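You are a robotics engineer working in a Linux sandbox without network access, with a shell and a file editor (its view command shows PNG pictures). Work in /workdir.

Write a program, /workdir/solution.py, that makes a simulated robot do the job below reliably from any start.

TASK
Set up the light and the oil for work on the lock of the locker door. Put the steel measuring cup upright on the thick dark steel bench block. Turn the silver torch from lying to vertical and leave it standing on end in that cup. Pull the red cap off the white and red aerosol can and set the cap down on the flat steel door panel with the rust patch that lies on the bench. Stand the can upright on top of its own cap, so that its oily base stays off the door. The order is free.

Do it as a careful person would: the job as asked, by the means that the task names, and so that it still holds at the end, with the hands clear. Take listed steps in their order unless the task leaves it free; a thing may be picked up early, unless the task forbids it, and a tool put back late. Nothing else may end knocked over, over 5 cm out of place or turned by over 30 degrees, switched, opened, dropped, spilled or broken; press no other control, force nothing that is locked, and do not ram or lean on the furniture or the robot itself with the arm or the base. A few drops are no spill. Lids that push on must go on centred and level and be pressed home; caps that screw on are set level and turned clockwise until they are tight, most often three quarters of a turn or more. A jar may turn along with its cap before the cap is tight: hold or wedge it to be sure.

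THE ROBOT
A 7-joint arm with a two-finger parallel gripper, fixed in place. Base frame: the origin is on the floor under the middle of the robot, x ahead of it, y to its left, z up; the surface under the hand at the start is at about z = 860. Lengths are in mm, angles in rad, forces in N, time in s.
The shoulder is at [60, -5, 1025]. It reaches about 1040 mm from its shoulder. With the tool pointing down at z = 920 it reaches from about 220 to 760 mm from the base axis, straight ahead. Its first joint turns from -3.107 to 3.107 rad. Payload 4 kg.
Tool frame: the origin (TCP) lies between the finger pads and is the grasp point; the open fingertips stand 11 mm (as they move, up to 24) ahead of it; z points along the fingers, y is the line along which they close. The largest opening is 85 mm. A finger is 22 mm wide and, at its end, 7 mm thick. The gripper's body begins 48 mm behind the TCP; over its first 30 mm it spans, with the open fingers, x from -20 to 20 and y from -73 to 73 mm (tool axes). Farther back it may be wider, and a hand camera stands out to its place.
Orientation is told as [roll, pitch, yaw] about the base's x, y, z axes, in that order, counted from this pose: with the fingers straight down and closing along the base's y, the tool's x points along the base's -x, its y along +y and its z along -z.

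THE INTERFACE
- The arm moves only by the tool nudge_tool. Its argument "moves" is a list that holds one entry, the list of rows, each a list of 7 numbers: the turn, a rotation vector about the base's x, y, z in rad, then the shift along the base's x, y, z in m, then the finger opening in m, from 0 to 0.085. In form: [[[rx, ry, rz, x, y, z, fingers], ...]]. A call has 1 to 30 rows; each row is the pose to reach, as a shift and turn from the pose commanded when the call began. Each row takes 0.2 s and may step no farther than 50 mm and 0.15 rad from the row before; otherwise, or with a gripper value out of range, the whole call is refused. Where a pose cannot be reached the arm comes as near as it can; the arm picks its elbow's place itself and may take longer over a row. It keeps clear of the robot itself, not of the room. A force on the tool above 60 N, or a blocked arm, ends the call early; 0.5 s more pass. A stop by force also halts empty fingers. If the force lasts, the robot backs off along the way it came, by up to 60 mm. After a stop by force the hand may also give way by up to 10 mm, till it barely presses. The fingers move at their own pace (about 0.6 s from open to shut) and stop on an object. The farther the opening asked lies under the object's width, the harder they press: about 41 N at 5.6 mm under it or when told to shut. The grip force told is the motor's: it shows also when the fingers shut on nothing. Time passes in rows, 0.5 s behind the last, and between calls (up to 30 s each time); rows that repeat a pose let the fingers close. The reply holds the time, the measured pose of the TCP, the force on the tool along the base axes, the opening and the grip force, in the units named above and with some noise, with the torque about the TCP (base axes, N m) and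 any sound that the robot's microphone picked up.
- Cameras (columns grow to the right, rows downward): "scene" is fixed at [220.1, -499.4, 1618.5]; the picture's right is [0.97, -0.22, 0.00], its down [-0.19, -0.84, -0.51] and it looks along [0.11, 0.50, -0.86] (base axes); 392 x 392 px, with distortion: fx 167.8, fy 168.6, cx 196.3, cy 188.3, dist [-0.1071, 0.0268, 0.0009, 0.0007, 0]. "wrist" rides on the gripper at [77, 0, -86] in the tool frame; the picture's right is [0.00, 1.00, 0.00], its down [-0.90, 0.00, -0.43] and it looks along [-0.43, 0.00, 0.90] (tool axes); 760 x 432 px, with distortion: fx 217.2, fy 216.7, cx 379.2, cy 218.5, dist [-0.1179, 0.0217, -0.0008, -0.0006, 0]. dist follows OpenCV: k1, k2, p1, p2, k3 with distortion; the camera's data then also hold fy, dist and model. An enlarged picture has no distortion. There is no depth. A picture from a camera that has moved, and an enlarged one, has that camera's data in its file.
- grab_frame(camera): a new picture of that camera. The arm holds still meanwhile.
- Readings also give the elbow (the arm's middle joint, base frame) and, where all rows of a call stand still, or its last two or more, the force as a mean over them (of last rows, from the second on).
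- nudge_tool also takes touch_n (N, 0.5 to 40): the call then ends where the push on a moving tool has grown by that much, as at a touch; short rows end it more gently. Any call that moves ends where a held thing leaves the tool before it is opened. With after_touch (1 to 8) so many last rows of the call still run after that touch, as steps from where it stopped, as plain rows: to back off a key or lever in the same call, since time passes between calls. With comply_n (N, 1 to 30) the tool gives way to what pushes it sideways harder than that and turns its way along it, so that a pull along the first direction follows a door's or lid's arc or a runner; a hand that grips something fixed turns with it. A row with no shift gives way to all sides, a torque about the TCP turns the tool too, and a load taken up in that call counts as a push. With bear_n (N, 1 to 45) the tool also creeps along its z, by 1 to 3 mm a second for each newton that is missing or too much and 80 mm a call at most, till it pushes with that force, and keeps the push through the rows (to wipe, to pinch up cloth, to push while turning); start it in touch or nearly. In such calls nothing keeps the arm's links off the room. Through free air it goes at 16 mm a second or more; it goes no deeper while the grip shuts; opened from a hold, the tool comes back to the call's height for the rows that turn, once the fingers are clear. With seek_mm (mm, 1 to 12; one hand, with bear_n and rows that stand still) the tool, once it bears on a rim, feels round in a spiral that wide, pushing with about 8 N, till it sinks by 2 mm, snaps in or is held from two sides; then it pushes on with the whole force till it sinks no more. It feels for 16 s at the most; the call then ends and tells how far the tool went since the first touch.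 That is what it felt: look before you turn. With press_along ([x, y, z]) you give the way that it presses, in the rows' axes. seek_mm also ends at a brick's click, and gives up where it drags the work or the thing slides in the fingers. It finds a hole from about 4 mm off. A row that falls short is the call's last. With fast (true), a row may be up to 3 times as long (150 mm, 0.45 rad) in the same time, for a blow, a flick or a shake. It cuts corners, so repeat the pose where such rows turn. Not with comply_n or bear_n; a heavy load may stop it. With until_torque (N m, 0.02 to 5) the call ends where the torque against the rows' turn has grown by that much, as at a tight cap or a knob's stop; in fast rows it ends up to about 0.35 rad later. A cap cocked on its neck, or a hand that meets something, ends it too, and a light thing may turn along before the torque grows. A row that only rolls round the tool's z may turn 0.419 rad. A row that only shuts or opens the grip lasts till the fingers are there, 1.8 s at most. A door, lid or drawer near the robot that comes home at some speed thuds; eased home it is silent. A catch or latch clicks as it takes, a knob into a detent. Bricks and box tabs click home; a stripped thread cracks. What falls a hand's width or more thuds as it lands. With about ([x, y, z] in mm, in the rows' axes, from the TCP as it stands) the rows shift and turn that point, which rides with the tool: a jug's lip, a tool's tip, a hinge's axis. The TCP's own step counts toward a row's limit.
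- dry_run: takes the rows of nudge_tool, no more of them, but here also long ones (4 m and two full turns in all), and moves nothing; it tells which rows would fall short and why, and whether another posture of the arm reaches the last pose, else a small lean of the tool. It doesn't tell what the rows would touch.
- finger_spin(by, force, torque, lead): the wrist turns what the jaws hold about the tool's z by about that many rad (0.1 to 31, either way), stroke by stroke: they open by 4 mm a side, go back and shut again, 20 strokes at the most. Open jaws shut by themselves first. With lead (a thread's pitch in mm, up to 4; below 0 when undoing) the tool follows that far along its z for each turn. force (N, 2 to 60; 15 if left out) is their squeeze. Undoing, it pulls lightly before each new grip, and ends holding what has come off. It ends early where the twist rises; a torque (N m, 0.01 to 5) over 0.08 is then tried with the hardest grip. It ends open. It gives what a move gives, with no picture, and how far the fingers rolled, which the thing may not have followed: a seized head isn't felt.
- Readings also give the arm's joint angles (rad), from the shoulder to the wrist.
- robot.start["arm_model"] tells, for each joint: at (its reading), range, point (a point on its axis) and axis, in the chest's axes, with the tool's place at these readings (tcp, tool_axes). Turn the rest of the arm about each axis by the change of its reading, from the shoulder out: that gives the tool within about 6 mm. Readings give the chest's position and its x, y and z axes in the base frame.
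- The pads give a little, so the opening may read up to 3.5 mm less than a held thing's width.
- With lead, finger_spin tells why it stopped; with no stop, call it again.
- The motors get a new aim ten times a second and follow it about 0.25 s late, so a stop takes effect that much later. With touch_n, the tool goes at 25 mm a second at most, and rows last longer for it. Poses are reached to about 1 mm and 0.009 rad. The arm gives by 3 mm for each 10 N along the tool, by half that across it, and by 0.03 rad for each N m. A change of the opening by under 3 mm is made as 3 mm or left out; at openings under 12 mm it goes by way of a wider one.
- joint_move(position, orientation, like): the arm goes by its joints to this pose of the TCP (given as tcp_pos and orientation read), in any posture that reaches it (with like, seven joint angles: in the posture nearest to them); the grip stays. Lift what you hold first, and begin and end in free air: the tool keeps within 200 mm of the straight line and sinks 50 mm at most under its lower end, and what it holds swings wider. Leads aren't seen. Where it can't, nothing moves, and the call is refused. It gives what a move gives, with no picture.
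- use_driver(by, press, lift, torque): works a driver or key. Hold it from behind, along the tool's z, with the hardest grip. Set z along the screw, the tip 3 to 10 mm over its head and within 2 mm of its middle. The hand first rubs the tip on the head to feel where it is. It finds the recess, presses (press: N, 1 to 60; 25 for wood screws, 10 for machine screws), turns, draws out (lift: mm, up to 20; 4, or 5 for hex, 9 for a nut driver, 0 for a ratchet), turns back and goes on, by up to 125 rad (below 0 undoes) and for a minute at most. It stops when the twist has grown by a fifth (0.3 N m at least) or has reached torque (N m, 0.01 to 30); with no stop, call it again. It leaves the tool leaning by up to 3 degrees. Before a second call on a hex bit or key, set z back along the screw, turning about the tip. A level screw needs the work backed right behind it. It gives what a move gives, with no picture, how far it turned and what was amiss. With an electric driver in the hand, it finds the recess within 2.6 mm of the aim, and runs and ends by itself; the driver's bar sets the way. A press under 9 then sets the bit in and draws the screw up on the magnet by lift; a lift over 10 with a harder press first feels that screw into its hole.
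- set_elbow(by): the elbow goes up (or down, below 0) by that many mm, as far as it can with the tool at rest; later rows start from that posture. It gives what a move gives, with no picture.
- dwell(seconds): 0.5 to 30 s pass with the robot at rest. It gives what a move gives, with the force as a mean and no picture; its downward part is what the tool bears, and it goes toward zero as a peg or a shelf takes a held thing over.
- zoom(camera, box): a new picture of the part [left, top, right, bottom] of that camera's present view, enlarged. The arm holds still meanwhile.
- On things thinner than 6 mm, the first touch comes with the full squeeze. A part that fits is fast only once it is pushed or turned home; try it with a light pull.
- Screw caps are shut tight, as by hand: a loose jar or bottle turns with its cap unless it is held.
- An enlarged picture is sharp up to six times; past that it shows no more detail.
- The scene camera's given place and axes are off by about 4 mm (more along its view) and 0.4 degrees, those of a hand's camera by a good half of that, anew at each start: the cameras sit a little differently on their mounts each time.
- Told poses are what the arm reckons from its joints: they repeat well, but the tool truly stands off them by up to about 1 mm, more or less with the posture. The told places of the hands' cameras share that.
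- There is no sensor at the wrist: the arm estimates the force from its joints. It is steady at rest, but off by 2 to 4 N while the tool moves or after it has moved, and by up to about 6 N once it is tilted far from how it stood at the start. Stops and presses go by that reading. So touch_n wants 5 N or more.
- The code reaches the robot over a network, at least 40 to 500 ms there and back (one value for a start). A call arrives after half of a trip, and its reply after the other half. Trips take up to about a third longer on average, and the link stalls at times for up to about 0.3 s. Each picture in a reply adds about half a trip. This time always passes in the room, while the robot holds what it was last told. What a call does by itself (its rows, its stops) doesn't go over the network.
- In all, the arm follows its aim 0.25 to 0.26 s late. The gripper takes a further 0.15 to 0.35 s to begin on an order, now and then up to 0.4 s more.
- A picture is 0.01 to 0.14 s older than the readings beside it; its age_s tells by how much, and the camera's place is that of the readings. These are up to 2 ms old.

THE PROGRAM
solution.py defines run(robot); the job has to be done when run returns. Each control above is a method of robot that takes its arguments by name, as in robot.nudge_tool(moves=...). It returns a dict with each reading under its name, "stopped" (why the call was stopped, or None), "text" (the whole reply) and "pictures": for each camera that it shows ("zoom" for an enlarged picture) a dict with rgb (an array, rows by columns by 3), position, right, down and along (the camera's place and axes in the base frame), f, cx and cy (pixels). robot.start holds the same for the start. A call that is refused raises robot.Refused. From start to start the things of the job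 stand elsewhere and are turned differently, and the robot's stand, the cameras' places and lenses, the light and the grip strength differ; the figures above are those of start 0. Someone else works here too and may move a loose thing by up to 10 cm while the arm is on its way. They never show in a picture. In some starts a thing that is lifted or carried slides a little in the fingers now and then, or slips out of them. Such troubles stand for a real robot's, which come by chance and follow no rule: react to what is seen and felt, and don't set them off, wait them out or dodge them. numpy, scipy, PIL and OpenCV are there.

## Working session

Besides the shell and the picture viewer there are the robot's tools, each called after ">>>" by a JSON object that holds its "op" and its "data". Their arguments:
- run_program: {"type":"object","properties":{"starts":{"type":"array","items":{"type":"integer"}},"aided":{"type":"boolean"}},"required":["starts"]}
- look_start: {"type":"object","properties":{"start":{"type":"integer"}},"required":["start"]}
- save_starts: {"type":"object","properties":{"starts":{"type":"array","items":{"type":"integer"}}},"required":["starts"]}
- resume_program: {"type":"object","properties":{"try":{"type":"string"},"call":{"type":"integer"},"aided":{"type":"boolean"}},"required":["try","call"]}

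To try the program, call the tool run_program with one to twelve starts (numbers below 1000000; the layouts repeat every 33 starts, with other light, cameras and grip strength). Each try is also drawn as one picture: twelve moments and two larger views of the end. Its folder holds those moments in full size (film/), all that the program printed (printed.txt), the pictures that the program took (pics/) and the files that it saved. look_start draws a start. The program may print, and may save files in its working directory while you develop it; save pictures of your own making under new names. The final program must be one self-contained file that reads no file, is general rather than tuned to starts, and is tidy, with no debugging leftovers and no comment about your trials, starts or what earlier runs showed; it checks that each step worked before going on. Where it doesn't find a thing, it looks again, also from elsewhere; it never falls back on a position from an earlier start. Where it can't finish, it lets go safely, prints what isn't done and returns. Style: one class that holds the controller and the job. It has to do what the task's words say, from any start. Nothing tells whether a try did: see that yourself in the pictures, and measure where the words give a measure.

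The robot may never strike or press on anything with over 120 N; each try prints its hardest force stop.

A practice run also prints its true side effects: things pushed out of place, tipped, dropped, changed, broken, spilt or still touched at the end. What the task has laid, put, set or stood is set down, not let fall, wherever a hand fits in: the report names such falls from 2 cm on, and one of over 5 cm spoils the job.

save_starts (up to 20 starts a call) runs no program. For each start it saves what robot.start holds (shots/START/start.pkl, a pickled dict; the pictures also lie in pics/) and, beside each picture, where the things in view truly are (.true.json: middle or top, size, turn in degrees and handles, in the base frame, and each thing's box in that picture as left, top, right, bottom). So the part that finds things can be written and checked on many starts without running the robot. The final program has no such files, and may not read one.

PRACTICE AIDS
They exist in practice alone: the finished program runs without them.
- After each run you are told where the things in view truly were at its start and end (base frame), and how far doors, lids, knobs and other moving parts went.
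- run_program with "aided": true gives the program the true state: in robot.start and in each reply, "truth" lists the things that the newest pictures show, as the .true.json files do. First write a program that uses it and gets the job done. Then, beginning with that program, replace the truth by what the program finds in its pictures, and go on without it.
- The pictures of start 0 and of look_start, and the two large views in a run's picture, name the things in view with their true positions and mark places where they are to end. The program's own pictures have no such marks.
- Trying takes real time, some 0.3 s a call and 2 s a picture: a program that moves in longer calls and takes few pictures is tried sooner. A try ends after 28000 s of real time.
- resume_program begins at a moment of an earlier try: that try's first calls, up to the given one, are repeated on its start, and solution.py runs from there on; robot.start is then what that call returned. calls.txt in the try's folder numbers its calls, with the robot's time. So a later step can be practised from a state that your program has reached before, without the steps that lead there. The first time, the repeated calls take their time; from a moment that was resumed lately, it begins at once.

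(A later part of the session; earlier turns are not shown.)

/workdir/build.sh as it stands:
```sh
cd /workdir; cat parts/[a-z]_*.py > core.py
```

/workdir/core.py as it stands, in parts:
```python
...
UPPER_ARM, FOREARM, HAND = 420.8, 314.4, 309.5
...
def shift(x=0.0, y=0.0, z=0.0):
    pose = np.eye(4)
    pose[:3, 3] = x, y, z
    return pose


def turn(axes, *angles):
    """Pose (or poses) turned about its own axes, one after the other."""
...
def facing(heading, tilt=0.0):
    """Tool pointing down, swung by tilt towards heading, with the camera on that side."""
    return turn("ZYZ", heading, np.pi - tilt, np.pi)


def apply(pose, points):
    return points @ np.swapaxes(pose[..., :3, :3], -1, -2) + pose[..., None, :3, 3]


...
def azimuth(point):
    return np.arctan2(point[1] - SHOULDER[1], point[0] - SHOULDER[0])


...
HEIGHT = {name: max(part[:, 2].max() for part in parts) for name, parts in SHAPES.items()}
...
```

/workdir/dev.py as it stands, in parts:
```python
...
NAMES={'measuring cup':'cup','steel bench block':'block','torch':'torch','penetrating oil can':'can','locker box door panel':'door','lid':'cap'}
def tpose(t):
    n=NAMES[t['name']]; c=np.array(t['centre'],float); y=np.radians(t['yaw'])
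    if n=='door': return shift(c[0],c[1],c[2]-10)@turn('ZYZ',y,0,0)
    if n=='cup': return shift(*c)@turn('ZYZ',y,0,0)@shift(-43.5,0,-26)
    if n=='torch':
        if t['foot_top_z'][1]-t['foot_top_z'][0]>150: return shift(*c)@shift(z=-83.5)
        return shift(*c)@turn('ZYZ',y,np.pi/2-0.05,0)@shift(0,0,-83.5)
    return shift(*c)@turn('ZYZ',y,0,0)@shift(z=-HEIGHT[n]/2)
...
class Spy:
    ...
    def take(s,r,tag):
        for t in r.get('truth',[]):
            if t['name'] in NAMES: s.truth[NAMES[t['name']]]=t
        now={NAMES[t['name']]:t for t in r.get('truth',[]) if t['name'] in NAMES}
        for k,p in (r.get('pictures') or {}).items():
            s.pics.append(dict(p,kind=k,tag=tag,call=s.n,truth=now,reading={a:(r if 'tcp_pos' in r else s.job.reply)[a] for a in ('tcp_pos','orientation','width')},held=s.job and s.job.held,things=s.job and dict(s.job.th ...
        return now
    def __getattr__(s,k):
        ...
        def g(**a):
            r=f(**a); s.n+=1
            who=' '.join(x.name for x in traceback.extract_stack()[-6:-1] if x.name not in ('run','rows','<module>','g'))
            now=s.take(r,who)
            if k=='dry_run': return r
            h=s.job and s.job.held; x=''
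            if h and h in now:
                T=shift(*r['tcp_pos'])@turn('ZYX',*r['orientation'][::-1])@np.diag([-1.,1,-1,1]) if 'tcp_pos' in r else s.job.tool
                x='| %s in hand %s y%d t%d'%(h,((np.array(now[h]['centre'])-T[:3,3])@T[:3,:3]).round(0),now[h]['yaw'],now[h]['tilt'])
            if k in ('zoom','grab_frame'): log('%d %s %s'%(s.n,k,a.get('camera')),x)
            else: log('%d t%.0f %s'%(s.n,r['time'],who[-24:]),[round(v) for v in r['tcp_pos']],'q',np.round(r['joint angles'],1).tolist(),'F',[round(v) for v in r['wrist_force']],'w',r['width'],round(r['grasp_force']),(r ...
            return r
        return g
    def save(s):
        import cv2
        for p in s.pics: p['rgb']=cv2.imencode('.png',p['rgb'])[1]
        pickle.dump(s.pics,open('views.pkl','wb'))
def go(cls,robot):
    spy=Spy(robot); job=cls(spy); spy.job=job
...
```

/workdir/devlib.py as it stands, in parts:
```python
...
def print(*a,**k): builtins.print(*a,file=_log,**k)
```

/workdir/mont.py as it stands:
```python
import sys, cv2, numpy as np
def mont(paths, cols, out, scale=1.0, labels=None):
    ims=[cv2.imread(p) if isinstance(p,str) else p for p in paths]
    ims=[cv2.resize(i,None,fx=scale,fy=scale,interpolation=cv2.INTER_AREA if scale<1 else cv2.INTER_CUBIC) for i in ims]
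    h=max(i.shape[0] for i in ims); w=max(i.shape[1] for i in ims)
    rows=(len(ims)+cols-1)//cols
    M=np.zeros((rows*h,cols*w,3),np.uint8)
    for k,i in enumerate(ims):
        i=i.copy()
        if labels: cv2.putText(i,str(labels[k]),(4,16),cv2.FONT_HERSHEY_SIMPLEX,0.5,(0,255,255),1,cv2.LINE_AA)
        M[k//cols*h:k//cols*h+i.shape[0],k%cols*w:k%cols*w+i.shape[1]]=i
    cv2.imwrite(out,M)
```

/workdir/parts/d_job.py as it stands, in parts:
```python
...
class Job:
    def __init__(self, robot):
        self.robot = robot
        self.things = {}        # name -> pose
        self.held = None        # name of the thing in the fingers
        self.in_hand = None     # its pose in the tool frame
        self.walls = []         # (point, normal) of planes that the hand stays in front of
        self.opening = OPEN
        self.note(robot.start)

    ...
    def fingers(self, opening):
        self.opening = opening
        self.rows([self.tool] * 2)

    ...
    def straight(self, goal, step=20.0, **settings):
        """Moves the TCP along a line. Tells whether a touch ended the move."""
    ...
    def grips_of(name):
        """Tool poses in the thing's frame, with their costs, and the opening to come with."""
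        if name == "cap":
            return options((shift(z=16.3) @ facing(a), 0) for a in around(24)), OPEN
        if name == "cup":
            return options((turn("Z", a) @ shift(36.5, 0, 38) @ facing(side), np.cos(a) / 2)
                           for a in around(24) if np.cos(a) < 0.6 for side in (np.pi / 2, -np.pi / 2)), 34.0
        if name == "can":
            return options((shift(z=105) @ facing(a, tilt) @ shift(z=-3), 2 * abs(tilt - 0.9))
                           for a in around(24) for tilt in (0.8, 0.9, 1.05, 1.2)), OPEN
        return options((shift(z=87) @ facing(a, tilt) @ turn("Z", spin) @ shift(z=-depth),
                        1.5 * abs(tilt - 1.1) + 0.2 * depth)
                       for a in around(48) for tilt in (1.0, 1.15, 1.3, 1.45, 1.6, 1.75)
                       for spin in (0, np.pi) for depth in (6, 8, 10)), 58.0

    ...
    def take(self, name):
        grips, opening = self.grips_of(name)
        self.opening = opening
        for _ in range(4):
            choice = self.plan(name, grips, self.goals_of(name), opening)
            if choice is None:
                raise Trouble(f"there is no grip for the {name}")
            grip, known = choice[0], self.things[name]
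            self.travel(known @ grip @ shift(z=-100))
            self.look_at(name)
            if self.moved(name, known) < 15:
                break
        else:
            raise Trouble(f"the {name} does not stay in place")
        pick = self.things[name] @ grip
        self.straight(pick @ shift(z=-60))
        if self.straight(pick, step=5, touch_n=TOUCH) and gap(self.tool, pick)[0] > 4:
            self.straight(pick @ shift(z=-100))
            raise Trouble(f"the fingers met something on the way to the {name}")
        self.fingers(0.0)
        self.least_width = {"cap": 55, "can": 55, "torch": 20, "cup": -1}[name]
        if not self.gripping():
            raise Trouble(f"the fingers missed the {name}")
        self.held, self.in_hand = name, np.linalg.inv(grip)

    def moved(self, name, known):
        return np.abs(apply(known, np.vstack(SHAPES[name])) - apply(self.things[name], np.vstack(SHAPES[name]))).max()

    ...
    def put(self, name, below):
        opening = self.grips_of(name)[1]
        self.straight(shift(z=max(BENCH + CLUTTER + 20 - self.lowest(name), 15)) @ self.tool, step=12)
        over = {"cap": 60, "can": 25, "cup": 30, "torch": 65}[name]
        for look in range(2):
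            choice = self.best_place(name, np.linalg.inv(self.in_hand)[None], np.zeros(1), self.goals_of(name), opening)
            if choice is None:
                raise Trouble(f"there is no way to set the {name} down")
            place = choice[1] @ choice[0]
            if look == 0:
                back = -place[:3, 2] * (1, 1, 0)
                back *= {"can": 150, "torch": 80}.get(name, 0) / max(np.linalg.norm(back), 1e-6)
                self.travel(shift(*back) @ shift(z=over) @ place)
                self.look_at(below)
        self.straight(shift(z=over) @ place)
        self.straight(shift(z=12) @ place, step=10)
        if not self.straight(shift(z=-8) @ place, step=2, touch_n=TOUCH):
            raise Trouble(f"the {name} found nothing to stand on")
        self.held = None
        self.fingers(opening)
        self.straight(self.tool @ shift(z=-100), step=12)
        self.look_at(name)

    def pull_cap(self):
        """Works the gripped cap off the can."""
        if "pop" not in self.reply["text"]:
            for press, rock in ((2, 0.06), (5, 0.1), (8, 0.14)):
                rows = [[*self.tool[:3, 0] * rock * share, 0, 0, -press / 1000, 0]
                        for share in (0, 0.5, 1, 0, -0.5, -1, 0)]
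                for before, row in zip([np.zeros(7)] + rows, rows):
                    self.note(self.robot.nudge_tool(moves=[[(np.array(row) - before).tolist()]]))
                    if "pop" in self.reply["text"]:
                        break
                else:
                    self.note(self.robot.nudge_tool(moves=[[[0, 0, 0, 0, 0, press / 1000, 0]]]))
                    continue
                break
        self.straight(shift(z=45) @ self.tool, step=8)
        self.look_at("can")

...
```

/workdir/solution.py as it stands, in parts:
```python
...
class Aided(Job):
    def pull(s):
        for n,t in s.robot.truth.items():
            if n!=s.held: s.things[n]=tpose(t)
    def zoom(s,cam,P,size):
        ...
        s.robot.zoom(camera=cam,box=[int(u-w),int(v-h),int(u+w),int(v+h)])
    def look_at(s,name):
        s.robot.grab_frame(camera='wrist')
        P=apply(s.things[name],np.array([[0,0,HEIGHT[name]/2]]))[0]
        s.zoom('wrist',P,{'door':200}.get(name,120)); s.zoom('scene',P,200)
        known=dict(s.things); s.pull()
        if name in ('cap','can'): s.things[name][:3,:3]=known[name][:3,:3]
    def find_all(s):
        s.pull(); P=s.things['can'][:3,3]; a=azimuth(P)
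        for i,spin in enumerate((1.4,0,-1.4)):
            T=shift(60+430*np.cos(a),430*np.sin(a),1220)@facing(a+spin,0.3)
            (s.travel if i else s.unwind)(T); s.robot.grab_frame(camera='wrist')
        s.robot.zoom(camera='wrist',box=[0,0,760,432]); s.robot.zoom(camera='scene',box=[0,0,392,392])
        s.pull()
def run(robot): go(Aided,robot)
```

View /workdir/runs/016_start0/film.png

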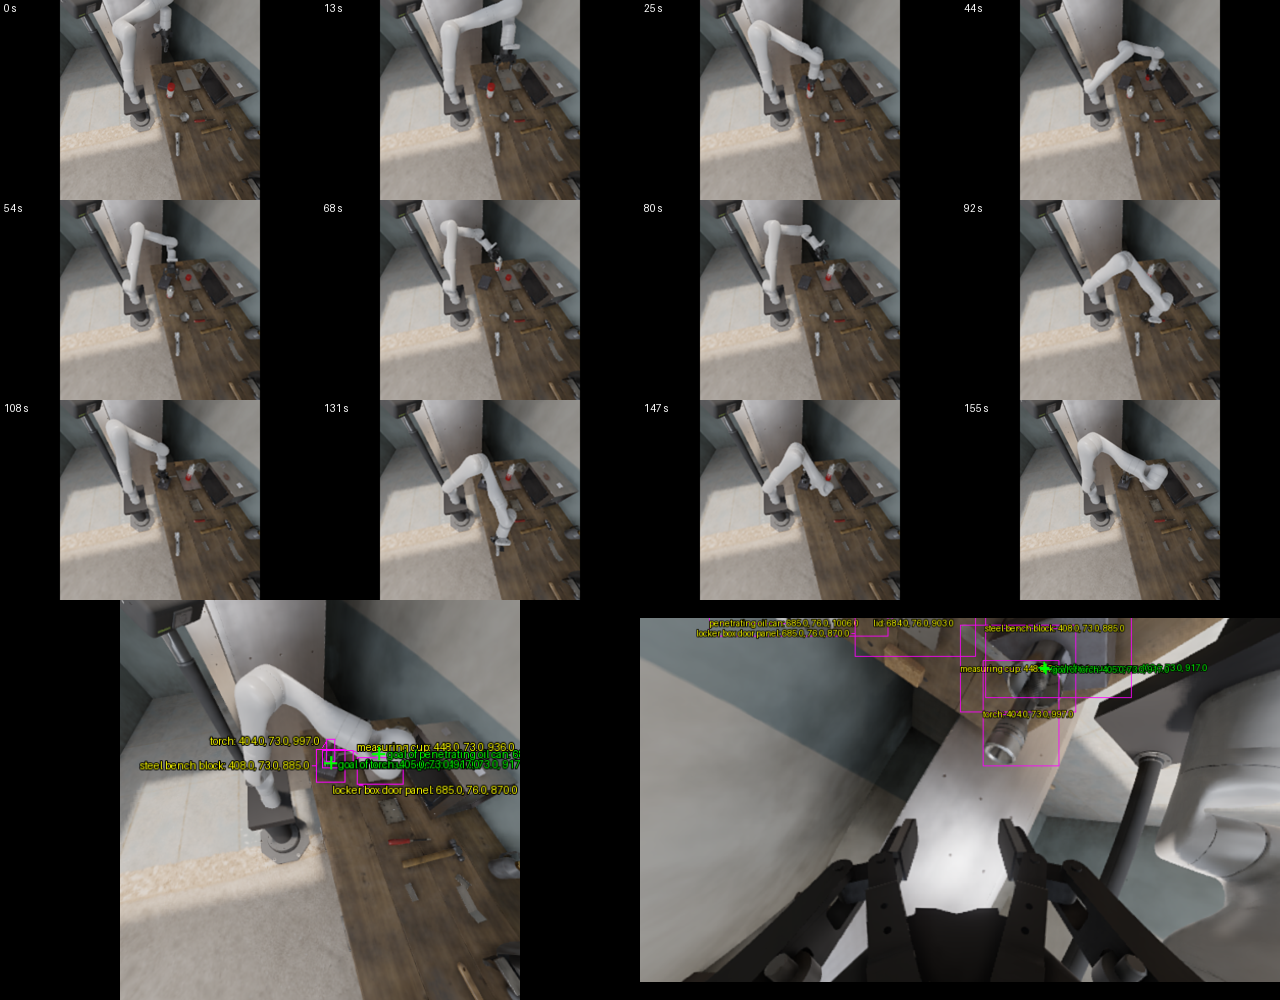

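```bash
cd /workdir && grep -v 'zoom' runs/016_start2/log.txt | cut -c1-170 | sed -n '7,20p'; echo; grep -v 'zoom' runs/016_start0/log.txt | cut -c1-170 | sed -n '7,14p;48,70p'; python - <<'E'
import pickle,cv2,sys
sys.path.insert(0,'/workdir')
from mont import mont
V=pickle.load(open('/workdir/runs/016_start2/views.pkl','rb'))
for v in V[-6:]: print(v['call'],v['kind'],v['truth'].get('torch'))
for v in V[:8]: print(v['call'],v['kind'],v['f'],v['cx'],v['cy'],cv2.imdecode(v['rgb'],1).shape)
mont([cv2.imdecode(v['rgb'],1)[...,::-1] for v in V[4:7]+V[-6:]],3,'/workdir/v/a.png',0.7,[v['call'] for v in V[4:7]+V[-6:]])
E
```

```text
9 t14 go take travel [410, 252, 1107] q [0.6, 0.3, -0.0, 1.3, 0.0, 1.5, -0.1] F [0, -1, 0] w 85.1 0  
10 grab_frame wrist 
13 t15 go take straight [409, 253, 1065] q [0.6, 0.3, 0.0, 1.4, -0.0, 1.4, -0.1] F [-1, -2, 0] w 85.1 0  
14 t18 go take straight [409, 253, 1007] q [0.6, 0.3, -0.0, 1.6, 0.0, 1.2, -0.1] F [1, -3, 1] w 85.1 0  
15 t20 go take fingers [409, 253, 1007] q [0.6, 0.3, -0.0, 1.6, 0.0, 1.2, -0.1] F [0, -2, 1] w 66.0 34  
16 t20 go pull_cap [409, 253, 1007] q [0.6, 0.3, -0.0, 1.6, 0.0, 1.2, -0.1] F [0, -3, 5] w 66.0 34  | cap in hand [-0. -0. -6.] y-61 t0
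17 t21 go pull_cap [410, 251, 1007] q [0.6, 0.3, -0.0, 1.6, -0.0, 1.2, -0.1] F [1, -3, 6] w 66.0 35  | cap in hand [ 1. -0. -6.] y-62 t1
18 t22 go pull_cap [410, 251, 1008] q [0.6, 0.3, -0.0, 1.6, -0.0, 1.2, -0.1] F [0, -4, 7] w 66.0 35  | cap in hand [ 0. -0. -6.] y-61 t2
19 t23 go pull_cap [408, 254, 1007] q [0.6, 0.3, -0.0, 1.6, -0.0, 1.2, -0.1] F [0, 0, 4] w 66.0 35  | cap in hand [ 0. -0. -6.] y-61 t0
20 t24 go pull_cap [408, 255, 1007] q [0.6, 0.3, -0.0, 1.6, 0.0, 1.2, -0.2] F [-1, 0, 5] w 66.0 35  | cap in hand [-0. -0. -6.] y-61 t1
21 t24 go pull_cap [409, 254, 1008] q [0.7, 0.3, -0.0, 1.6, 0.0, 1.2, -0.2] F [-1, 0, 5] w 66.0 35  | cap in hand [-1. -0. -6.] y-61 t2
22 t25 go pull_cap [410, 252, 1007] q [0.6, 0.3, -0.0, 1.6, 0.0, 1.2, -0.1] F [1, -4, 4] w 66.0 35  | cap in hand [ 0. -0. -6.] y-61 t0
23 t26 go pull_cap [409, 253, 1007] q [0.6, 0.3, -0.0, 1.6, 0.0, 1.2, -0.1] F [1, -3, 1] w 66.0 35  | cap in hand [ 0. -0. -6.] y-61 t0
24 t26 go pull_cap [409, 252, 1007] q [0.6, 0.3, -0.0, 1.6, 0.0, 1.2, -0.1] F [0, -4, 10] w 66.0 34  | cap in hand [ 0. -1. -6.] y-61 t0

9 t17 go take travel [418, -86, 1106] q [-0.2, 0.1, 0.1, 1.5, -0.0, 1.5, 0.0] F [-2, -2, 2] w 85.1 0  
10 grab_frame wrist 
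13 t20 go take straight [418, -87, 1067] q [-0.2, 0.1, 0.1, 1.6, -0.0, 1.4, 0.0] F [-2, -2, 1] w 85.1 0  
14 t23 go take straight [418, -85, 1006] q [-0.2, 0.2, 0.1, 1.8, -0.0, 1.2, 0.0] F [-2, -1, 2] w 85.1 0  
15 t25 go take fingers [418, -86, 1007] q [-0.2, 0.2, 0.1, 1.8, -0.0, 1.2, 0.0] F [-2, -2, 2] w 65.5 40  
16 t26 go pull_cap [418, -86, 1007] q [-0.2, 0.2, 0.1, 1.8, -0.0, 1.2, 0.0] F [-3, -3, 6] w 65.5 41  | cap in hand [ 0. -0. -6.] y-134 t0
17 t27 go pull_cap [418, -86, 1007] q [-0.2, 0.2, 0.1, 1.8, -0.0, 1.2, 0.0] F [-4, -2, 6] w 65.5 41  | cap in hand [-0. -1. -6.] y-134 t0
18 t28 go pull_cap [418, -86, 1008] q [-0.2, 0.2, 0.1, 1.8, -0.1, 1.2, 0.1] F [-4, -1, 9] w 65.5 41  | cap in hand [-0. -1. -6.] y-134 t3 heard: pop
66 grab_frame wrist | cup in hand [ 1. 78. 19.] y-3 t5
69 t107 go put straight [372, 76, 979] q [-0.1, 0.1, -0.4, 2.0, 0.1, 1.1, 1.2] F [-2, -2, -2] w 5.3 39  | cup in hand [ 2. 77. 18.] y0 t5
70 t108 go put straight [372, 75, 959] q [-0.1, 0.2, -0.4, 2.0, 0.1, 1.0, 1.2] F [-3, -1, 1] w 5.3 39  | cup in hand [ 2. 77. 19.] y0 t4
71 t110 go put straight [372, 75, 953] q [-0.1, 0.2, -0.4, 2.0, 0.1, 1.0, 1.2] F [-2, 0, 2] w 5.3 39 stopped in row 7: the force  | cup in hand [ 2. 77. 19.] y0 t4
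72 t112 go put fingers [372, 75, 952] q [-0.1, 0.2, -0.4, 2.0, 0.1, 1.0, 1.2] F [-2, -1, 2] w 34.0 0  
73 t114 go put straight [371, 74, 1053] q [-0.2, 0.1, -0.4, 1.8, 0.0, 1.3, 1.3] F [-3, -1, 0] w 34.0 0  
74 grab_frame wrist 
77 t123 go take travel [371, -484, 980] q [-0.6, 0.6, 0.5, 1.4, 0.1, 1.0, -1.0] F [-3, -1, 0] w 58.0 0  
78 grab_frame wrist 
81 t125 go take straight [367, -496, 944] q [-0.6, 0.6, 0.5, 1.5, 0.0, 0.9, -1.0] F [-2, 0, 2] w 58.0 0  
82 t129 go take straight [361, -517, 888] q [-0.6, 0.7, 0.5, 1.5, 0.0, 0.8, -0.9] F [-1, 1, 1] w 58.0 0  
83 t131 go take fingers [361, -518, 889] q [-0.6, 0.7, 0.5, 1.5, 0.0, 0.8, -0.9] F [-1, 0, 1] w 29.7 41  
84 t133 go put straight [361, -518, 946] q [-0.6, 0.6, 0.5, 1.4, 0.0, 0.9, -0.9] F [-1, 0, -2] w 29.7 40  | torch in hand [3. 0. 8.] y73 t0
85 t139 go put travel [426, -10, 1070] q [-0.6, 0.6, -0.0, 1.5, -0.7, 1.9, -0.7] F [-1, -1, -1] w 29.7 40  | torch in hand [ 3.  0. 10.] y102 t86
86 grab_frame wrist | torch in hand [3. 1. 9.] y103 t86
89 t142 go put straight [406, 68, 1069] q [-0.5, 0.5, -0.0, 1.7, -0.8, 1.8, -0.7] F [0, -2, -1] w 29.7 41  | torch in hand [2. 1. 9.] y97 t86
90 t144 go put straight [406, 67, 1017] q [-0.5, 0.6, -0.0, 1.7, -0.8, 1.7, -0.6] F [1, -2, -2] w 29.7 40  | torch in hand [3. 1. 9.] y97 t86
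91 t147 go put straight [406, 67, 1004] q [-0.5, 0.7, -0.0, 1.7, -0.8, 1.7, -0.5] F [-2, -2, 2] w 29.7 40 stopped in row 10: the force | torch in hand [3. 1. 9.] y97 t86
92 t149 go put fingers [405, 67, 1004] q [-0.5, 0.6, -0.0, 1.8, -0.8, 1.7, -0.5] F [-2, -1, 1] w 58.4 0  
93 t151 go put straight [429, -22, 1044] q [-0.6, 0.7, 0.0, 1.5, -0.7, 1.9, -0.6] F [-1, -2, 1] w 58.4 0  
94 grab_frame wrist 
97 t155 go travel [429, -21, 1195] q [-0.7, 0.4, -0.0, 1.4, -0.8, 2.0, -0.4] F [0, 0, 0] w 58.4 0  
99 wrist {'name': 'torch', 'centre': [794.0, -176.0, 882.0], 'size': [167.0, 44.0, 44.0], 'yaw': 44.0, 'tilt': 0, 'foot_top_z': [860.0, 904.0], 'handles': [[778.0, -193.0, 878.0]]}
100 zoom {'name': 'torch', 'centre': [794.0, -176.0, 882.0], 'size': [167.0, 44.0, 44.0], 'yaw': 44.0, 'tilt': 0, 'foot_top_z': [860.0, 904.0], 'handles': [[778.0, -193.0, 878.0]]}
101 zoom {'name': 'torch', 'centre': [794.0, -176.0, 882.0], 'size': [167.0, 44.0, 44.0], 'yaw': 44.0, 'tilt': 0, 'foot_top_z': [860.0, 904.0], 'handles': [[778.0, -193.0, 878.0]]}
108 wrist {'name': 'torch', 'centre': [196.0, 511.0, 1121.0], 'size': [167.0, 44.0, 44.0], 'yaw': 155.0, 'tilt': 87, 'foot_top_z': [1036.0, 1205.0], 'handles': [[193.0, 512.0, 1097.0]]}
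109 zoom {'name': 'torch', 'centre': [196.0, 511.0, 1121.0], 'size': [167.0, 44.0, 44.0], 'yaw': 155.0, 'tilt': 87, 'foot_top_z': [1036.0, 1205.0], 'handles': [[193.0, 512.0, 1097.0]]}
110 zoom {'name': 'torch', 'centre': [196.0, 511.0, 1121.0], 'size': [167.0, 44.0, 44.0], 'yaw': 155.0, 'tilt': 87, 'foot_top_z': [1036.0, 1205.0], 'handles': [[193.0, 512.0, 1097.0]]}
0 scene 192.4 196.3 188.3 (392, 392, 3)
0 wrist 217.2 379.2 218.5 (432, 760, 3)
2 wrist 217.2 379.2 218.5 (432, 760, 3)
4 wrist 217.2 379.2 218.5 (432, 760, 3)
6 wrist 217.2 379.2 218.5 (432, 760, 3)
7 zoom 190.1 378.3 219.3 (434, 760, 3)
8 zoom 172.6 196.8 189.6 (392, 392, 3)
10 wrist 217.2 379.2 218.5 (432, 760, 3)
```

View /workdir/v/a.png

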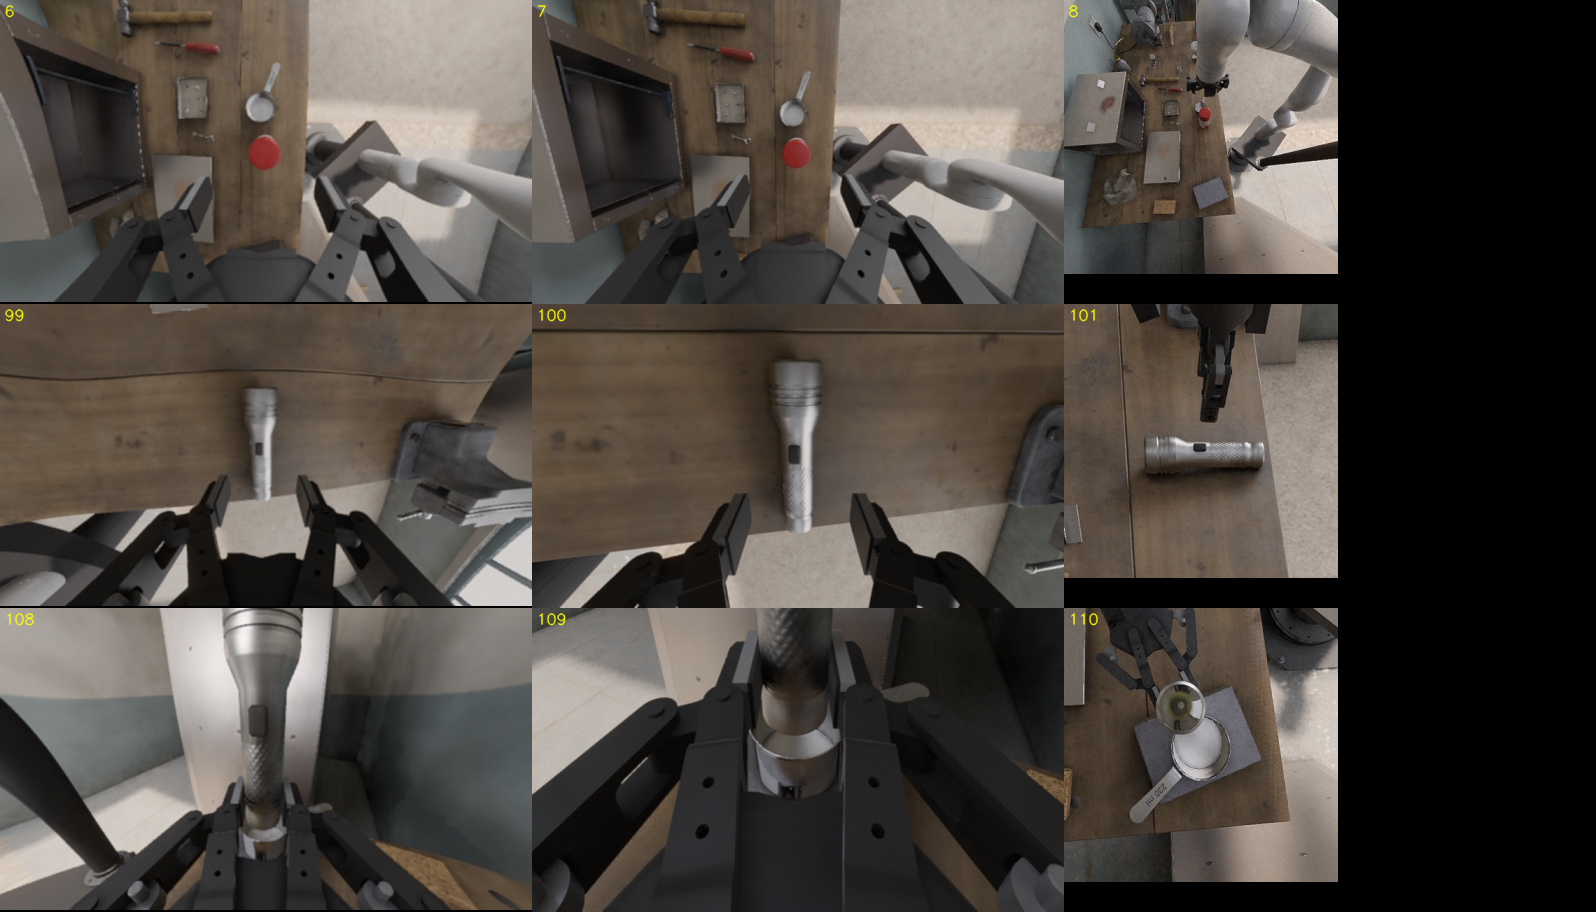

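```bash
cd /workdir && python - <<'E'
s=open('dev.py').read()
s=s.replace("""        for t in r.get('truth',[]):
            if t['name'] in NAMES: s.truth[NAMES[t['name']]]=t
""","""        s.moved=''
        for t in r.get('truth',[]):
            if t['name'] in NAMES:
                n=NAMES[t['name']]; o=s.truth.get(n); s.truth[n]=t
                if o and n!=(s.job and s.job.held) and (np.abs(np.subtract(o['centre'],t['centre'])).max()>2 or abs(o['tilt']-t['tilt'])>2 or abs((o['yaw']-t['yaw']+180)%360-180)>(4 if n!='torch' or t['tilt']<60 else 999)):
                    s.moved+=' MOVED %s %s dy%d t%d'%(n,np.subtract(t['centre'],o['centre']).astype(int).tolist(),(t['yaw']-o['yaw']+180)%360-180,t['tilt'])
""")
s=s.replace("""            if k in ('zoom','grab_frame')""","""            if h and h in now:
                v=(np.array(now[h]['centre'])-T[:3,3])@T[:3,:3]
                if s.inh[0]==h and np.abs(v-s.inh[1]).max()>2.5: x+=' SLID %s'%(v-s.inh[1]).round(0)
                s.inh=(h,v)
            elif not h: s.inh=(None,0)
            x+=s.moved
            if 'elbow' in r and 'can' in s.truth and h not in ('can','cap'):
                T=shift(*r['tcp_pos'])@turn('ZYX',*r['orientation'][::-1])@np.diag([-1.,1,-1,1])
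                P=np.linspace(T[:3,3]-309*T[:3,2],r['elbow'],12)-s.truth['can']['centre']
                d=np.hypot(np.maximum(np.hypot(P[:,0],P[:,1])-33,0),np.maximum(P[:,2]-81,0)).min()-46
                if d<50: x+=' FOREARM %d'%d
            if k in ('zoom','grab_frame')""").replace("s.n=0;","s.n=0; s.inh=(None,0);")
s=s.replace("""        if t['foot_top_z'][1]-t['foot_top_z'][0]>150: return shift(*c)@shift(z=-83.5)
        return shift(*c)@turn('ZYZ',y,np.pi/2-0.05,0)@shift(0,0,-83.5)""","""        return shift(*c)@turn('ZY',y,-np.radians(t['tilt']))@shift(z=-3)@turn('Y',np.pi/2-0.055)@shift(0,0,-83.5)""")
open('dev.py','w').write(s)
s=open('parts/d_job.py').read()
s=s.replace("""        self.fingers(0.0)
        self.least""","""        self.look_at(name)
        if self.moved(name, pick @ np.linalg.inv(grip)) > 5:
            self.straight(pick @ shift(z=-100))
            return self.take(name)
        self.straight(pick)
        self.fingers(0.0)
        self.least""")
s=s.replace("""        over = {""","""        self.look_at(name)
        over = {""")
s=s.replace("""        self.held = None
        self.fingers(opening)""","""        self.look_at(name)
        self.held = None
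        self.fingers(opening)""")
s=s.replace("""        if "pop" not in self.reply["text"]:
""","""        pick = self.things["cap"] @ np.linalg.inv(self.in_hand)
        level = self.things["can"][2, 3] * 0 + 1006.3
        for lower in (0.8, 1.5):
            if "pop" in self.reply["text"]:
                break
            self.fingers(74.0)
            self.straight(shift(z=level - lower - pick[2, 3]) @ pick)
            self.fingers(0.0)
        if "pop" not in self.reply["text"]:
            self.fingers(74.0)
            self.straight(shift(z=level - pick[2, 3]) @ pick)
            self.fingers(0.0)
        if "pop" not in self.reply["text"]:
""")
s=s.replace("shift(36.5, 0, 38)","shift(35, 0, 42)")
open('parts/d_job.py','w').write(s)
s=open('dev.py').read().replace("[round(v) for v in r['tcp_pos']]","[round(v) for v in r['tcp_pos'][:2]]+r['tcp_pos'][2:]")
open('dev.py','w').write(s)
s=open('solution.py').read()
a=s.index('    def look_at'); b=s.index('def run')
s=s[:a]+'''    def look_at(s,name):
        P=apply(s.things[name],np.array([[0,0,HEIGHT[name]/2]]))[0]
        s.zoom('scene',P,230); s.robot.zoom(camera='wrist',box=[0,0,760,432])
        known=dict(s.things); s.pull()
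        if name in ('cap','can') and name!=s.held: s.things[name][:3,:3]=known[name][:3,:3]
        if name in ('cap',) and s.things[name][2,3]>980 and not s.held: s.things[name][2,3]=990
        if s.held:
            t=s.robot.truth[s.held]; T=tpose(t)
            mid=np.array([0,0,HEIGHT[s.held]/2,1])
            if s.held!='cup':
                d=(T@mid-s.things[s.held]@mid)[:3]
                if np.abs(d).max()>2.5:
                    s.things[s.held]=shift(*d)@s.things[s.held]; s.in_hand=np.linalg.inv(s.tool)@s.things[s.held]
    def find_all(s):
        s.robot.zoom(camera='scene',box=[0,0,392,392]); s.robot.zoom(camera='wrist',box=[0,0,760,432])
        s.pull(); P=s.things['can'][:3,3]; a=azimuth(P)
        for i,(spin,da) in enumerate(((1.2,0.1),(0,0),(-1.2,-0.35))):
            T=shift(60+400*np.cos(a+da),400*np.sin(a+da),1230)@facing(a+da+spin,0.3)
            (s.travel if i else s.unwind)(T); s.robot.zoom(camera='wrist',box=[0,0,760,432])
        s.pull()
'''+s[b:]
open('solution.py','w').write(s)
E
sh build.sh; tail -3 runs/016_start0/log.txt | cut -c1-200
```

```text
95 zoom wrist 
96 zoom scene 
97 t155 go travel [429, -21, 1195] q [-0.7, 0.4, -0.0, 1.4, -0.8, 2.0, -0.4] F [0, 0, 0] w 58.4 0  
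```

>>> {"op": "run_program", "data": {"starts": [1,2,3,5,6,8,9,10], "aided": true}}

```text
start 1: the program ran to its end; ended at 153 s after 117 calls; force stops 0; side effects: none; picture: runs/017_start1/film.png
truly, at the start (base frame, mm): measuring cup middle [574.0, 85.0, 886.0], turned -159.0 degrees; steel bench block middle [227.0, 537.0, 885.0], turned -46.0 degrees; torch middle [751.0, -24.0, 882.0], turned 126.0 degrees; penetrating oil can middle [504.0, 237.0, 941.0], turned 72.0 degrees; locker box door panel middle [501.0, 539.0, 870.0], turned -47.0 degrees; lid middle [504.0, 237.0, 1013.0], turned 72.0 degrees
truly, at the end (base frame, mm): measuring cup middle [248.0, 571.0, 936.0], turned 59.0 degrees; steel bench block middle [227.0, 537.0, 885.0], turned -46.0 degrees; torch middle [226.0, 533.0, 997.0], turned 141.0 degrees; penetrating oil can middle [500.0, 538.0, 1006.0], turned 120.0 degrees; locker box door panel middle [501.0, 539.0, 870.0], turned -47.0 degrees; lid middle [501.0, 539.0, 903.0], turned 81.0 degrees; sanding block middle [297.0, 721.0, 875.0], turned 40.0 degrees
truly, parts that move: locker box hinge turns from 0 (shut) to 95 (open) degrees: 0 at the start, 0 to 0 on the way, 0 at the end; left bench drawer slides from 0 (shut) to 320 (open) mm: 0 at the start, 0 to 0 on the way, 0 at the end; locker box door lock barrel turns from 0 (shut) to 360 (open) degrees: -0 at the start, -0 to -0 on the way, 0 at the end; left fixing tab turns from 0 (shut) to 60 (open) degrees: 50 at the start, 50 to 50 on the way, 50 at the end; locker box door stop turns from -45 (shut) to 60 (open) degrees: 40 at the start, 40 to 40 on the way, 40 at the end; right fixing tab turns from 0 (shut) to 60 (open) degrees: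 50 at the start, 50 to 50 on the way, 50 at the end; bent end of the strip turns from 0 (shut) to 60 (open) degrees: 35 at the start, 35 to 35 on the way, 35 at the end

start 2: the program ran to its end; ended at 131 s after 110 calls; force stops 0; side effects: none; picture: runs/017_start2/film.png
truly, at the start (base frame, mm): measuring cup middle [511.0, 148.0, 886.0], turned -65.0 degrees; steel bench block middle [124.0, 544.0, 885.0], turned -118.0 degrees; torch middle [794.0, -176.0, 882.0], turned 44.0 degrees; penetrating oil can middle [409.0, 253.0, 941.0], turned -62.0 degrees; locker box door panel middle [466.0, 574.0, 870.0], turned -47.0 degrees; lid middle [409.0, 253.0, 1013.0], turned -62.0 degrees
truly, at the end (base frame, mm): measuring cup middle [128.0, 584.0, 936.0], turned 86.0 degrees; steel bench block middle [124.0, 544.0, 885.0], turned -118.0 degrees; torch middle [129.0, 539.0, 997.0], turned 155.0 degrees; penetrating oil can middle [489.0, 549.0, 1006.0], turned 1.0 degrees; locker box door panel middle [466.0, 574.0, 870.0], turned -47.0 degrees; lid middle [490.0, 549.0, 903.0], turned -35.0 degrees; sanding block middle [262.0, 757.0, 875.0], turned 40.0 degrees; locker box door stop middle [619.0, 630.0, 985.0], turned to 40.0 degrees (shut -45.0, open 60.0)
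truly, parts that move: locker box door stop turns from -45 (shut) to 60 (open) degrees: 40 at the start, 40 to 40 on the way, 40 at the end; middle bench drawer slides from 0 (shut) to 320 (open) mm: 0 at the start, 0 to 0 on the way, 0 at the end; left bench drawer slides from 0 (shut) to 320 (open) mm: 0 at the start, 0 to 0 on the way, 0 at the end; locker box hinge turns from 0 (shut) to 95 (open) degrees: 0 at the start, 0 to 0 on the way, 0 at the end; locker box door lock barrel turns from 0 (shut) to 360 (open) degrees: -0 at the start, -0 to -0 on the way, 0 at the end; left fixing tab turns from 0 (shut) to 60 (open) degrees: 50 at the start, 50 to 50 on the way, 50 at the end; right fixing tab turns from 0 (shut) to 60 (open) degrees: 50 at the start, 50 to 50 on the way, 50 at the end; vice jaw slides from 0 (shut) to 80 (open) mm: 0 at the start, 0 to 0 on the way, 0 at the end

start 3: the program ran to its end; ended at 46 s after 29 calls; force stops 0; side effects: lubricant can tipped; lubricant can on the floor; lubricant can/cap is still touched; lubricant can was dropped, not set down; picture: runs/017_start3/film.png
truly, at the start (base frame, mm): measuring cup middle [524.0, 108.0, 886.0], turned -147.0 degrees; steel bench block middle [153.0, 464.0, 885.0], turned 42.0 degrees; torch middle [649.0, -89.0, 882.0], turned 99.0 degrees; penetrating oil can middle [438.0, 223.0, 941.0], turned 25.0 degrees; locker box door panel middle [501.0, 539.0, 870.0], turned -47.0 degrees; lid middle [438.0, 223.0, 1013.0], turned 25.0 degrees
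truly, at the end (base frame, mm): measuring cup middle [574.0, 95.0, 888.0], turned -131.0 degrees; steel bench block middle [153.0, 464.0, 885.0], turned 42.0 degrees; torch middle [649.0, -89.0, 882.0], turned 99.0 degrees; penetrating oil can middle [444.0, 81.0, 893.0], turned 0.0 degrees; locker box door panel middle [501.0, 539.0, 870.0], turned -47.0 degrees; lid middle [439.0, 223.0, 1074.0], turned 25.0 degrees; spare locker key middle [597.0, 336.0, 862.0], turned 25.0 degrees; hinge screw middle [654.0, 285.0, 865.0], turned -25.0 degrees; hinge screw middle [680.0, 258.0, 865.0], turned 15.0 degrees; hinge screw middle [686.0, 313.0, 865.0], turned -105.0 degrees; screw tray middle [697.0, 272.0, 869.0], turned -45.0 degrees; hinge screw middle [711.0, 242.0, 865.0], turned -155.0 degrees; hinge screw middle [705.0, 287.0, 865.0], turned 55.0 degrees; hinge screw middle [739.0, 260.0, 865.0], turned 125.0 degrees; screwdriver middle [822.0, 178.0, 872.0], turned 35.0 degrees; locker box door lock barrel middle [397.0, 620.0, 870.0], turned to -0.0 degrees (shut 0.0, open 360.0)
truly, parts that move: middle bench drawer slides from 0 (shut) to 320 (open) mm: 0 at the start, 0 to 0 on the way, 0 at the end; locker box door stop turns from -45 (shut) to 60 (open) degrees: 40 at the start, 40 to 40 on the way, 40 at the end; left bench drawer slides from 0 (shut) to 320 (open) mm: 0 at the start, 0 to 0 on the way, 0 at the end; locker box door lock barrel turns from 0 (shut) to 360 (open) degrees: -0 at the start, -0 to -0 on the way, -0 at the end; locker box hinge turns from 0 (shut) to 95 (open) degrees: 0 at the start, 0 to 0 on the way, 0 at the end
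FAILED Trouble('there is no way to set the cap down')

start 5: the program ran to its end; ended at 202 s after 111 calls; force stops 0; side effects: none; picture: runs/017_start5/film.png
truly, at the start (base frame, mm): measuring cup middle [499.0, 105.0, 886.0], turned -102.0 degrees; steel bench block middle [172.0, 493.0, 885.0], turned -104.0 degrees; torch middle [784.0, -166.0, 882.0], turned -58.0 degrees; penetrating oil can middle [416.0, 216.0, 941.0], turned 3.0 degrees; locker box door panel middle [466.0, 503.0, 870.0], turned -47.0 degrees; lid middle [416.0, 216.0, 1013.0], turned 3.0 degrees
truly, at the end (base frame, mm): measuring cup middle [191.0, 529.0, 936.0], turned 64.0 degrees; steel bench block middle [172.0, 493.0, 885.0], turned -104.0 degrees; torch middle [174.0, 488.0, 997.0], turned 131.0 degrees; penetrating oil can middle [473.0, 504.0, 1006.0], turned 63.0 degrees; locker box door panel middle [466.0, 503.0, 870.0], turned -47.0 degrees; lid middle [466.0, 504.0, 903.0], turned 21.0 degrees; sanding block middle [262.0, 686.0, 875.0], turned 40.0 degrees
truly, parts that move: locker box door stop turns from -45 (shut) to 60 (open) degrees: 40 at the start, 40 to 40 on the way, 40 at the end; middle bench drawer slides from 0 (shut) to 320 (open) mm: 0 at the start, 0 to 0 on the way, 0 at the end; locker box hinge turns from 0 (shut) to 95 (open) degrees: 0 at the start, 0 to 0 on the way, 0 at the end; left bench drawer slides from 0 (shut) to 320 (open) mm: 0 at the start, 0 to 0 on the way, 0 at the end; locker box door lock barrel turns from 0 (shut) to 360 (open) degrees: -0 at the start, -0 to -0 on the way, -0 at the end; left fixing tab turns from 0 (shut) to 60 (open) degrees: 50 at the start, 50 to 50 on the way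, 50 at the end; locker box door lock bolt slides from 0 (shut) to 11 (open) mm: -0 at the start, -0 to -0 on the way, -0 at the end; right bench drawer slides from 0 (shut) to 320 (open) mm: 0 at the start, 0 to 0 on the way, 0 at the end
FAILED Refused('row 9 steps farther than a row can; nothing moved')

start 6: the program ran to its end; ended at 156 s after 109 calls; force stops 0; side effects: none; picture: runs/017_start6/film.png
truly, at the start (base frame, mm): measuring cup middle [486.0, 269.0, 886.0], turned -128.0 degrees; steel bench block middle [195.0, 495.0, 885.0], turned 180.0 degrees; torch middle [707.0, -17.0, 882.0], turned -143.0 degrees; penetrating oil can middle [316.0, 351.0, 941.0], turned 74.0 degrees; locker box door panel middle [466.0, 645.0, 870.0], turned -47.0 degrees; lid middle [316.0, 351.0, 1013.0], turned 74.0 degrees
truly, at the end (base frame, mm): measuring cup middle [214.0, 531.0, 936.0], turned 59.0 degrees; steel bench block middle [195.0, 495.0, 885.0], turned 180.0 degrees; torch middle [194.0, 494.0, 997.0], turned 141.0 degrees; penetrating oil can middle [452.0, 585.0, 1006.0], turned 119.0 degrees; locker box door panel middle [466.0, 645.0, 870.0], turned -47.0 degrees; lid middle [451.0, 584.0, 903.0], turned 89.0 degrees; locker box door lock barrel middle [362.0, 726.0, 870.0], turned to 0.0 degrees (shut 0.0, open 360.0)
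truly, parts that move: left bench drawer slides from 0 (shut) to 320 (open) mm: 0 at the start, 0 to 0 on the way, 0 at the end; middle bench drawer slides from 0 (shut) to 320 (open) mm: 0 at the start, 0 to 0 on the way, 0 at the end; locker box door stop turns from -45 (shut) to 60 (open) degrees: 40 at the start, 40 to 40 on the way, 40 at the end; left fixing tab turns from 0 (shut) to 60 (open) degrees: 50 at the start, 50 to 50 on the way, 50 at the end; locker box hinge turns from 0 (shut) to 95 (open) degrees: 0 at the start, 0 to 0 on the way, 0 at the end; locker box door lock barrel turns from 0 (shut) to 360 (open) degrees: -0 at the start, -0 to -0 on the way, 0 at the end; right fixing tab turns from 0 (shut) to 60 (open) degrees: 50 at the start, 50 to 50 on the way, 50 at the end; right bench drawer slides from 0 (shut) to 320 (open) mm: 0 at the start, 0 to 0 on the way, 0 at the end

start 8: the program ran to its end; ended at 149 s after 115 calls; force stops 0; side effects: none; picture: runs/017_start8/film.png
truly, at the start (base frame, mm): measuring cup middle [486.0, -231.0, 886.0], turned 8.0 degrees; steel bench block middle [582.0, 323.0, 885.0], turned -112.0 degrees; torch middle [464.0, -513.0, 882.0], turned 114.0 degrees; penetrating oil can middle [446.0, -52.0, 941.0], turned 74.0 degrees; locker box door panel middle [785.0, 76.0, 870.0], turned -92.0 degrees; lid middle [446.0, -52.0, 1013.0], turned 74.0 degrees
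truly, at the end (base frame, mm): measuring cup middle [614.0, 352.0, 936.0], turned 45.0 degrees; steel bench block middle [582.0, 323.0, 885.0], turned -112.0 degrees; torch middle [584.0, 320.0, 997.0], turned 81.0 degrees; penetrating oil can middle [758.0, 41.0, 1006.0], turned 136.0 degrees; locker box door panel middle [785.0, 76.0, 870.0], turned -92.0 degrees; lid middle [757.0, 41.0, 903.0], turned 96.0 degrees; sanding block middle [770.0, 350.0, 875.0], turned -5.0 degrees
truly, parts that move: left bench drawer slides from 0 (shut) to 320 (open) mm: 0 at the start, 0 to 0 on the way, 0 at the end; middle bench drawer slides from 0 (shut) to 320 (open) mm: 0 at the start, 0 to 0 on the way, 0 at the end; locker box door stop turns from -45 (shut) to 60 (open) degrees: 40 at the start, 40 to 40 on the way, 40 at the end; left fixing tab turns from 0 (shut) to 60 (open) degrees: 50 at the start, 50 to 50 on the way, 50 at the end; locker box hinge turns from 0 (shut) to 95 (open) degrees: 0 at the start, 0 to 0 on the way, 0 at the end; right fixing tab turns from 0 (shut) to 60 (open) degrees: 50 at the start, 50 to 50 on the way, 50 at the end; locker box door lock barrel turns from 0 (shut) to 360 (open) degrees: -0 at the start, -0 to -0 on the way, 0 at the end; right bench drawer slides from 0 (shut) to 320 (open) mm: 0 at the start, 0 to 0 on the way, 0 at the end

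start 9: the program ran to its end; ended at 149 s after 113 calls; force stops 0; side effects: none; picture: runs/017_start9/film.png
truly, at the start (base frame, mm): measuring cup middle [442.0, 146.0, 886.0], turned -117.0 degrees; steel bench block middle [191.0, 372.0, 885.0], turned 137.0 degrees; torch middle [684.0, 12.0, 882.0], turned -1.0 degrees; penetrating oil can middle [448.0, 359.0, 941.0], turned 138.0 degrees; locker box door panel middle [466.0, 574.0, 870.0], turned -47.0 degrees; lid middle [448.0, 359.0, 1013.0], turned 138.0 degrees
truly, at the end (base frame, mm): measuring cup middle [214.0, 405.0, 936.0], turned 56.0 degrees; steel bench block middle [191.0, 372.0, 885.0], turned 137.0 degrees; torch middle [192.0, 367.0, 997.0], turned 137.0 degrees; penetrating oil can middle [491.0, 549.0, 1006.0], turned -179.0 degrees; locker box door panel middle [466.0, 574.0, 870.0], turned -47.0 degrees; lid middle [490.0, 549.0, 903.0], turned 145.0 degrees
truly, parts that move: locker box door stop turns from -45 (shut) to 60 (open) degrees: 40 at the start, 40 to 40 on the way, 40 at the end; locker box hinge turns from 0 (shut) to 95 (open) degrees: 0 at the start, 0 to 0 on the way, 0 at the end; left fixing tab turns from 0 (shut) to 60 (open) degrees: 50 at the start, 50 to 50 on the way, 50 at the end; left bench drawer slides from 0 (shut) to 320 (open) mm: 0 at the start, 0 to 0 on the way, 0 at the end; middle bench drawer slides from 0 (shut) to 320 (open) mm: 0 at the start, 0 to 0 on the way, 0 at the end; locker box door lock barrel turns from 0 (shut) to 360 (open) degrees: -0 at the start, -0 to -0 on the way, 0 at the end; right bench drawer slides from 0 (shut) to 320 (open) mm: 0 at the start, 0 to 0 on the way, 0 at the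 end; bent end of the strip turns from 0 (shut) to 60 (open) degrees: 35 at the start, 35 to 35 on the way, 35 at the end

start 10: the program ran to its end; ended at 139 s after 108 calls; force stops 0; side effects: none; picture: runs/017_start10/film.png
truly, at the start (base frame, mm): measuring cup middle [428.0, 110.0, 886.0], turned 57.0 degrees; steel bench block middle [270.0, 392.0, 885.0], turned -115.0 degrees; torch middle [534.0, 2.0, 882.0], turned 23.0 degrees; penetrating oil can middle [274.0, 192.0, 941.0], turned 31.0 degrees; locker box door panel middle [395.0, 574.0, 870.0], turned -47.0 degrees; lid middle [274.0, 192.0, 1013.0], turned 31.0 degrees
truly, at the end (base frame, mm): measuring cup middle [280.0, 431.0, 936.0], turned 77.0 degrees; steel bench block middle [270.0, 392.0, 885.0], turned -115.0 degrees; torch middle [273.0, 386.0, 997.0], turned 137.0 degrees; penetrating oil can middle [396.0, 575.0, 1006.0], turned 80.0 degrees; locker box door panel middle [395.0, 574.0, 870.0], turned -47.0 degrees; lid middle [394.0, 576.0, 903.0], turned 59.0 degrees; locker box door stop middle [548.0, 630.0, 985.0], turned to 40.0 degrees (shut -45.0, open 60.0); screw tray middle [590.0, 308.0, 869.0], turned -45.0 degrees; left fixing tab middle [638.0, 666.0, 1125.0], turned to 50.0 degrees (shut 0.0, open 60.0); locker box hinge middle [734.0, 444.0, 985.0], turned to 0.0 degrees (shut 0.0, open 95.0)
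truly, parts that move: middle bench drawer slides from 0 (shut) to 320 (open) mm: 0 at the start, 0 to 0 on the way, 0 at the end; left bench drawer slides from 0 (shut) to 320 (open) mm: 0 at the start, 0 to 0 on the way, 0 at the end; locker box door stop turns from -45 (shut) to 60 (open) degrees: 40 at the start, 40 to 40 on the way, 40 at the end; left fixing tab turns from 0 (shut) to 60 (open) degrees: 50 at the start, 50 to 50 on the way, 50 at the end; locker box hinge turns from 0 (shut) to 95 (open) degrees: 0 at the start, 0 to 0 on the way, 0 at the end; right fixing tab turns from 0 (shut) to 60 (open) degrees: 50 at the start, 50 to 50 on the way, 50 at the end; locker box door lock barrel turns from 0 (shut) to 360 (open) degrees: -0 at the start, -0 to -0 on the way, 0 at the end; right bench drawer slides from 0 (shut) to 320 (open) mm: 0 at the start, 0 to 0 on the way, 0 at the end
```

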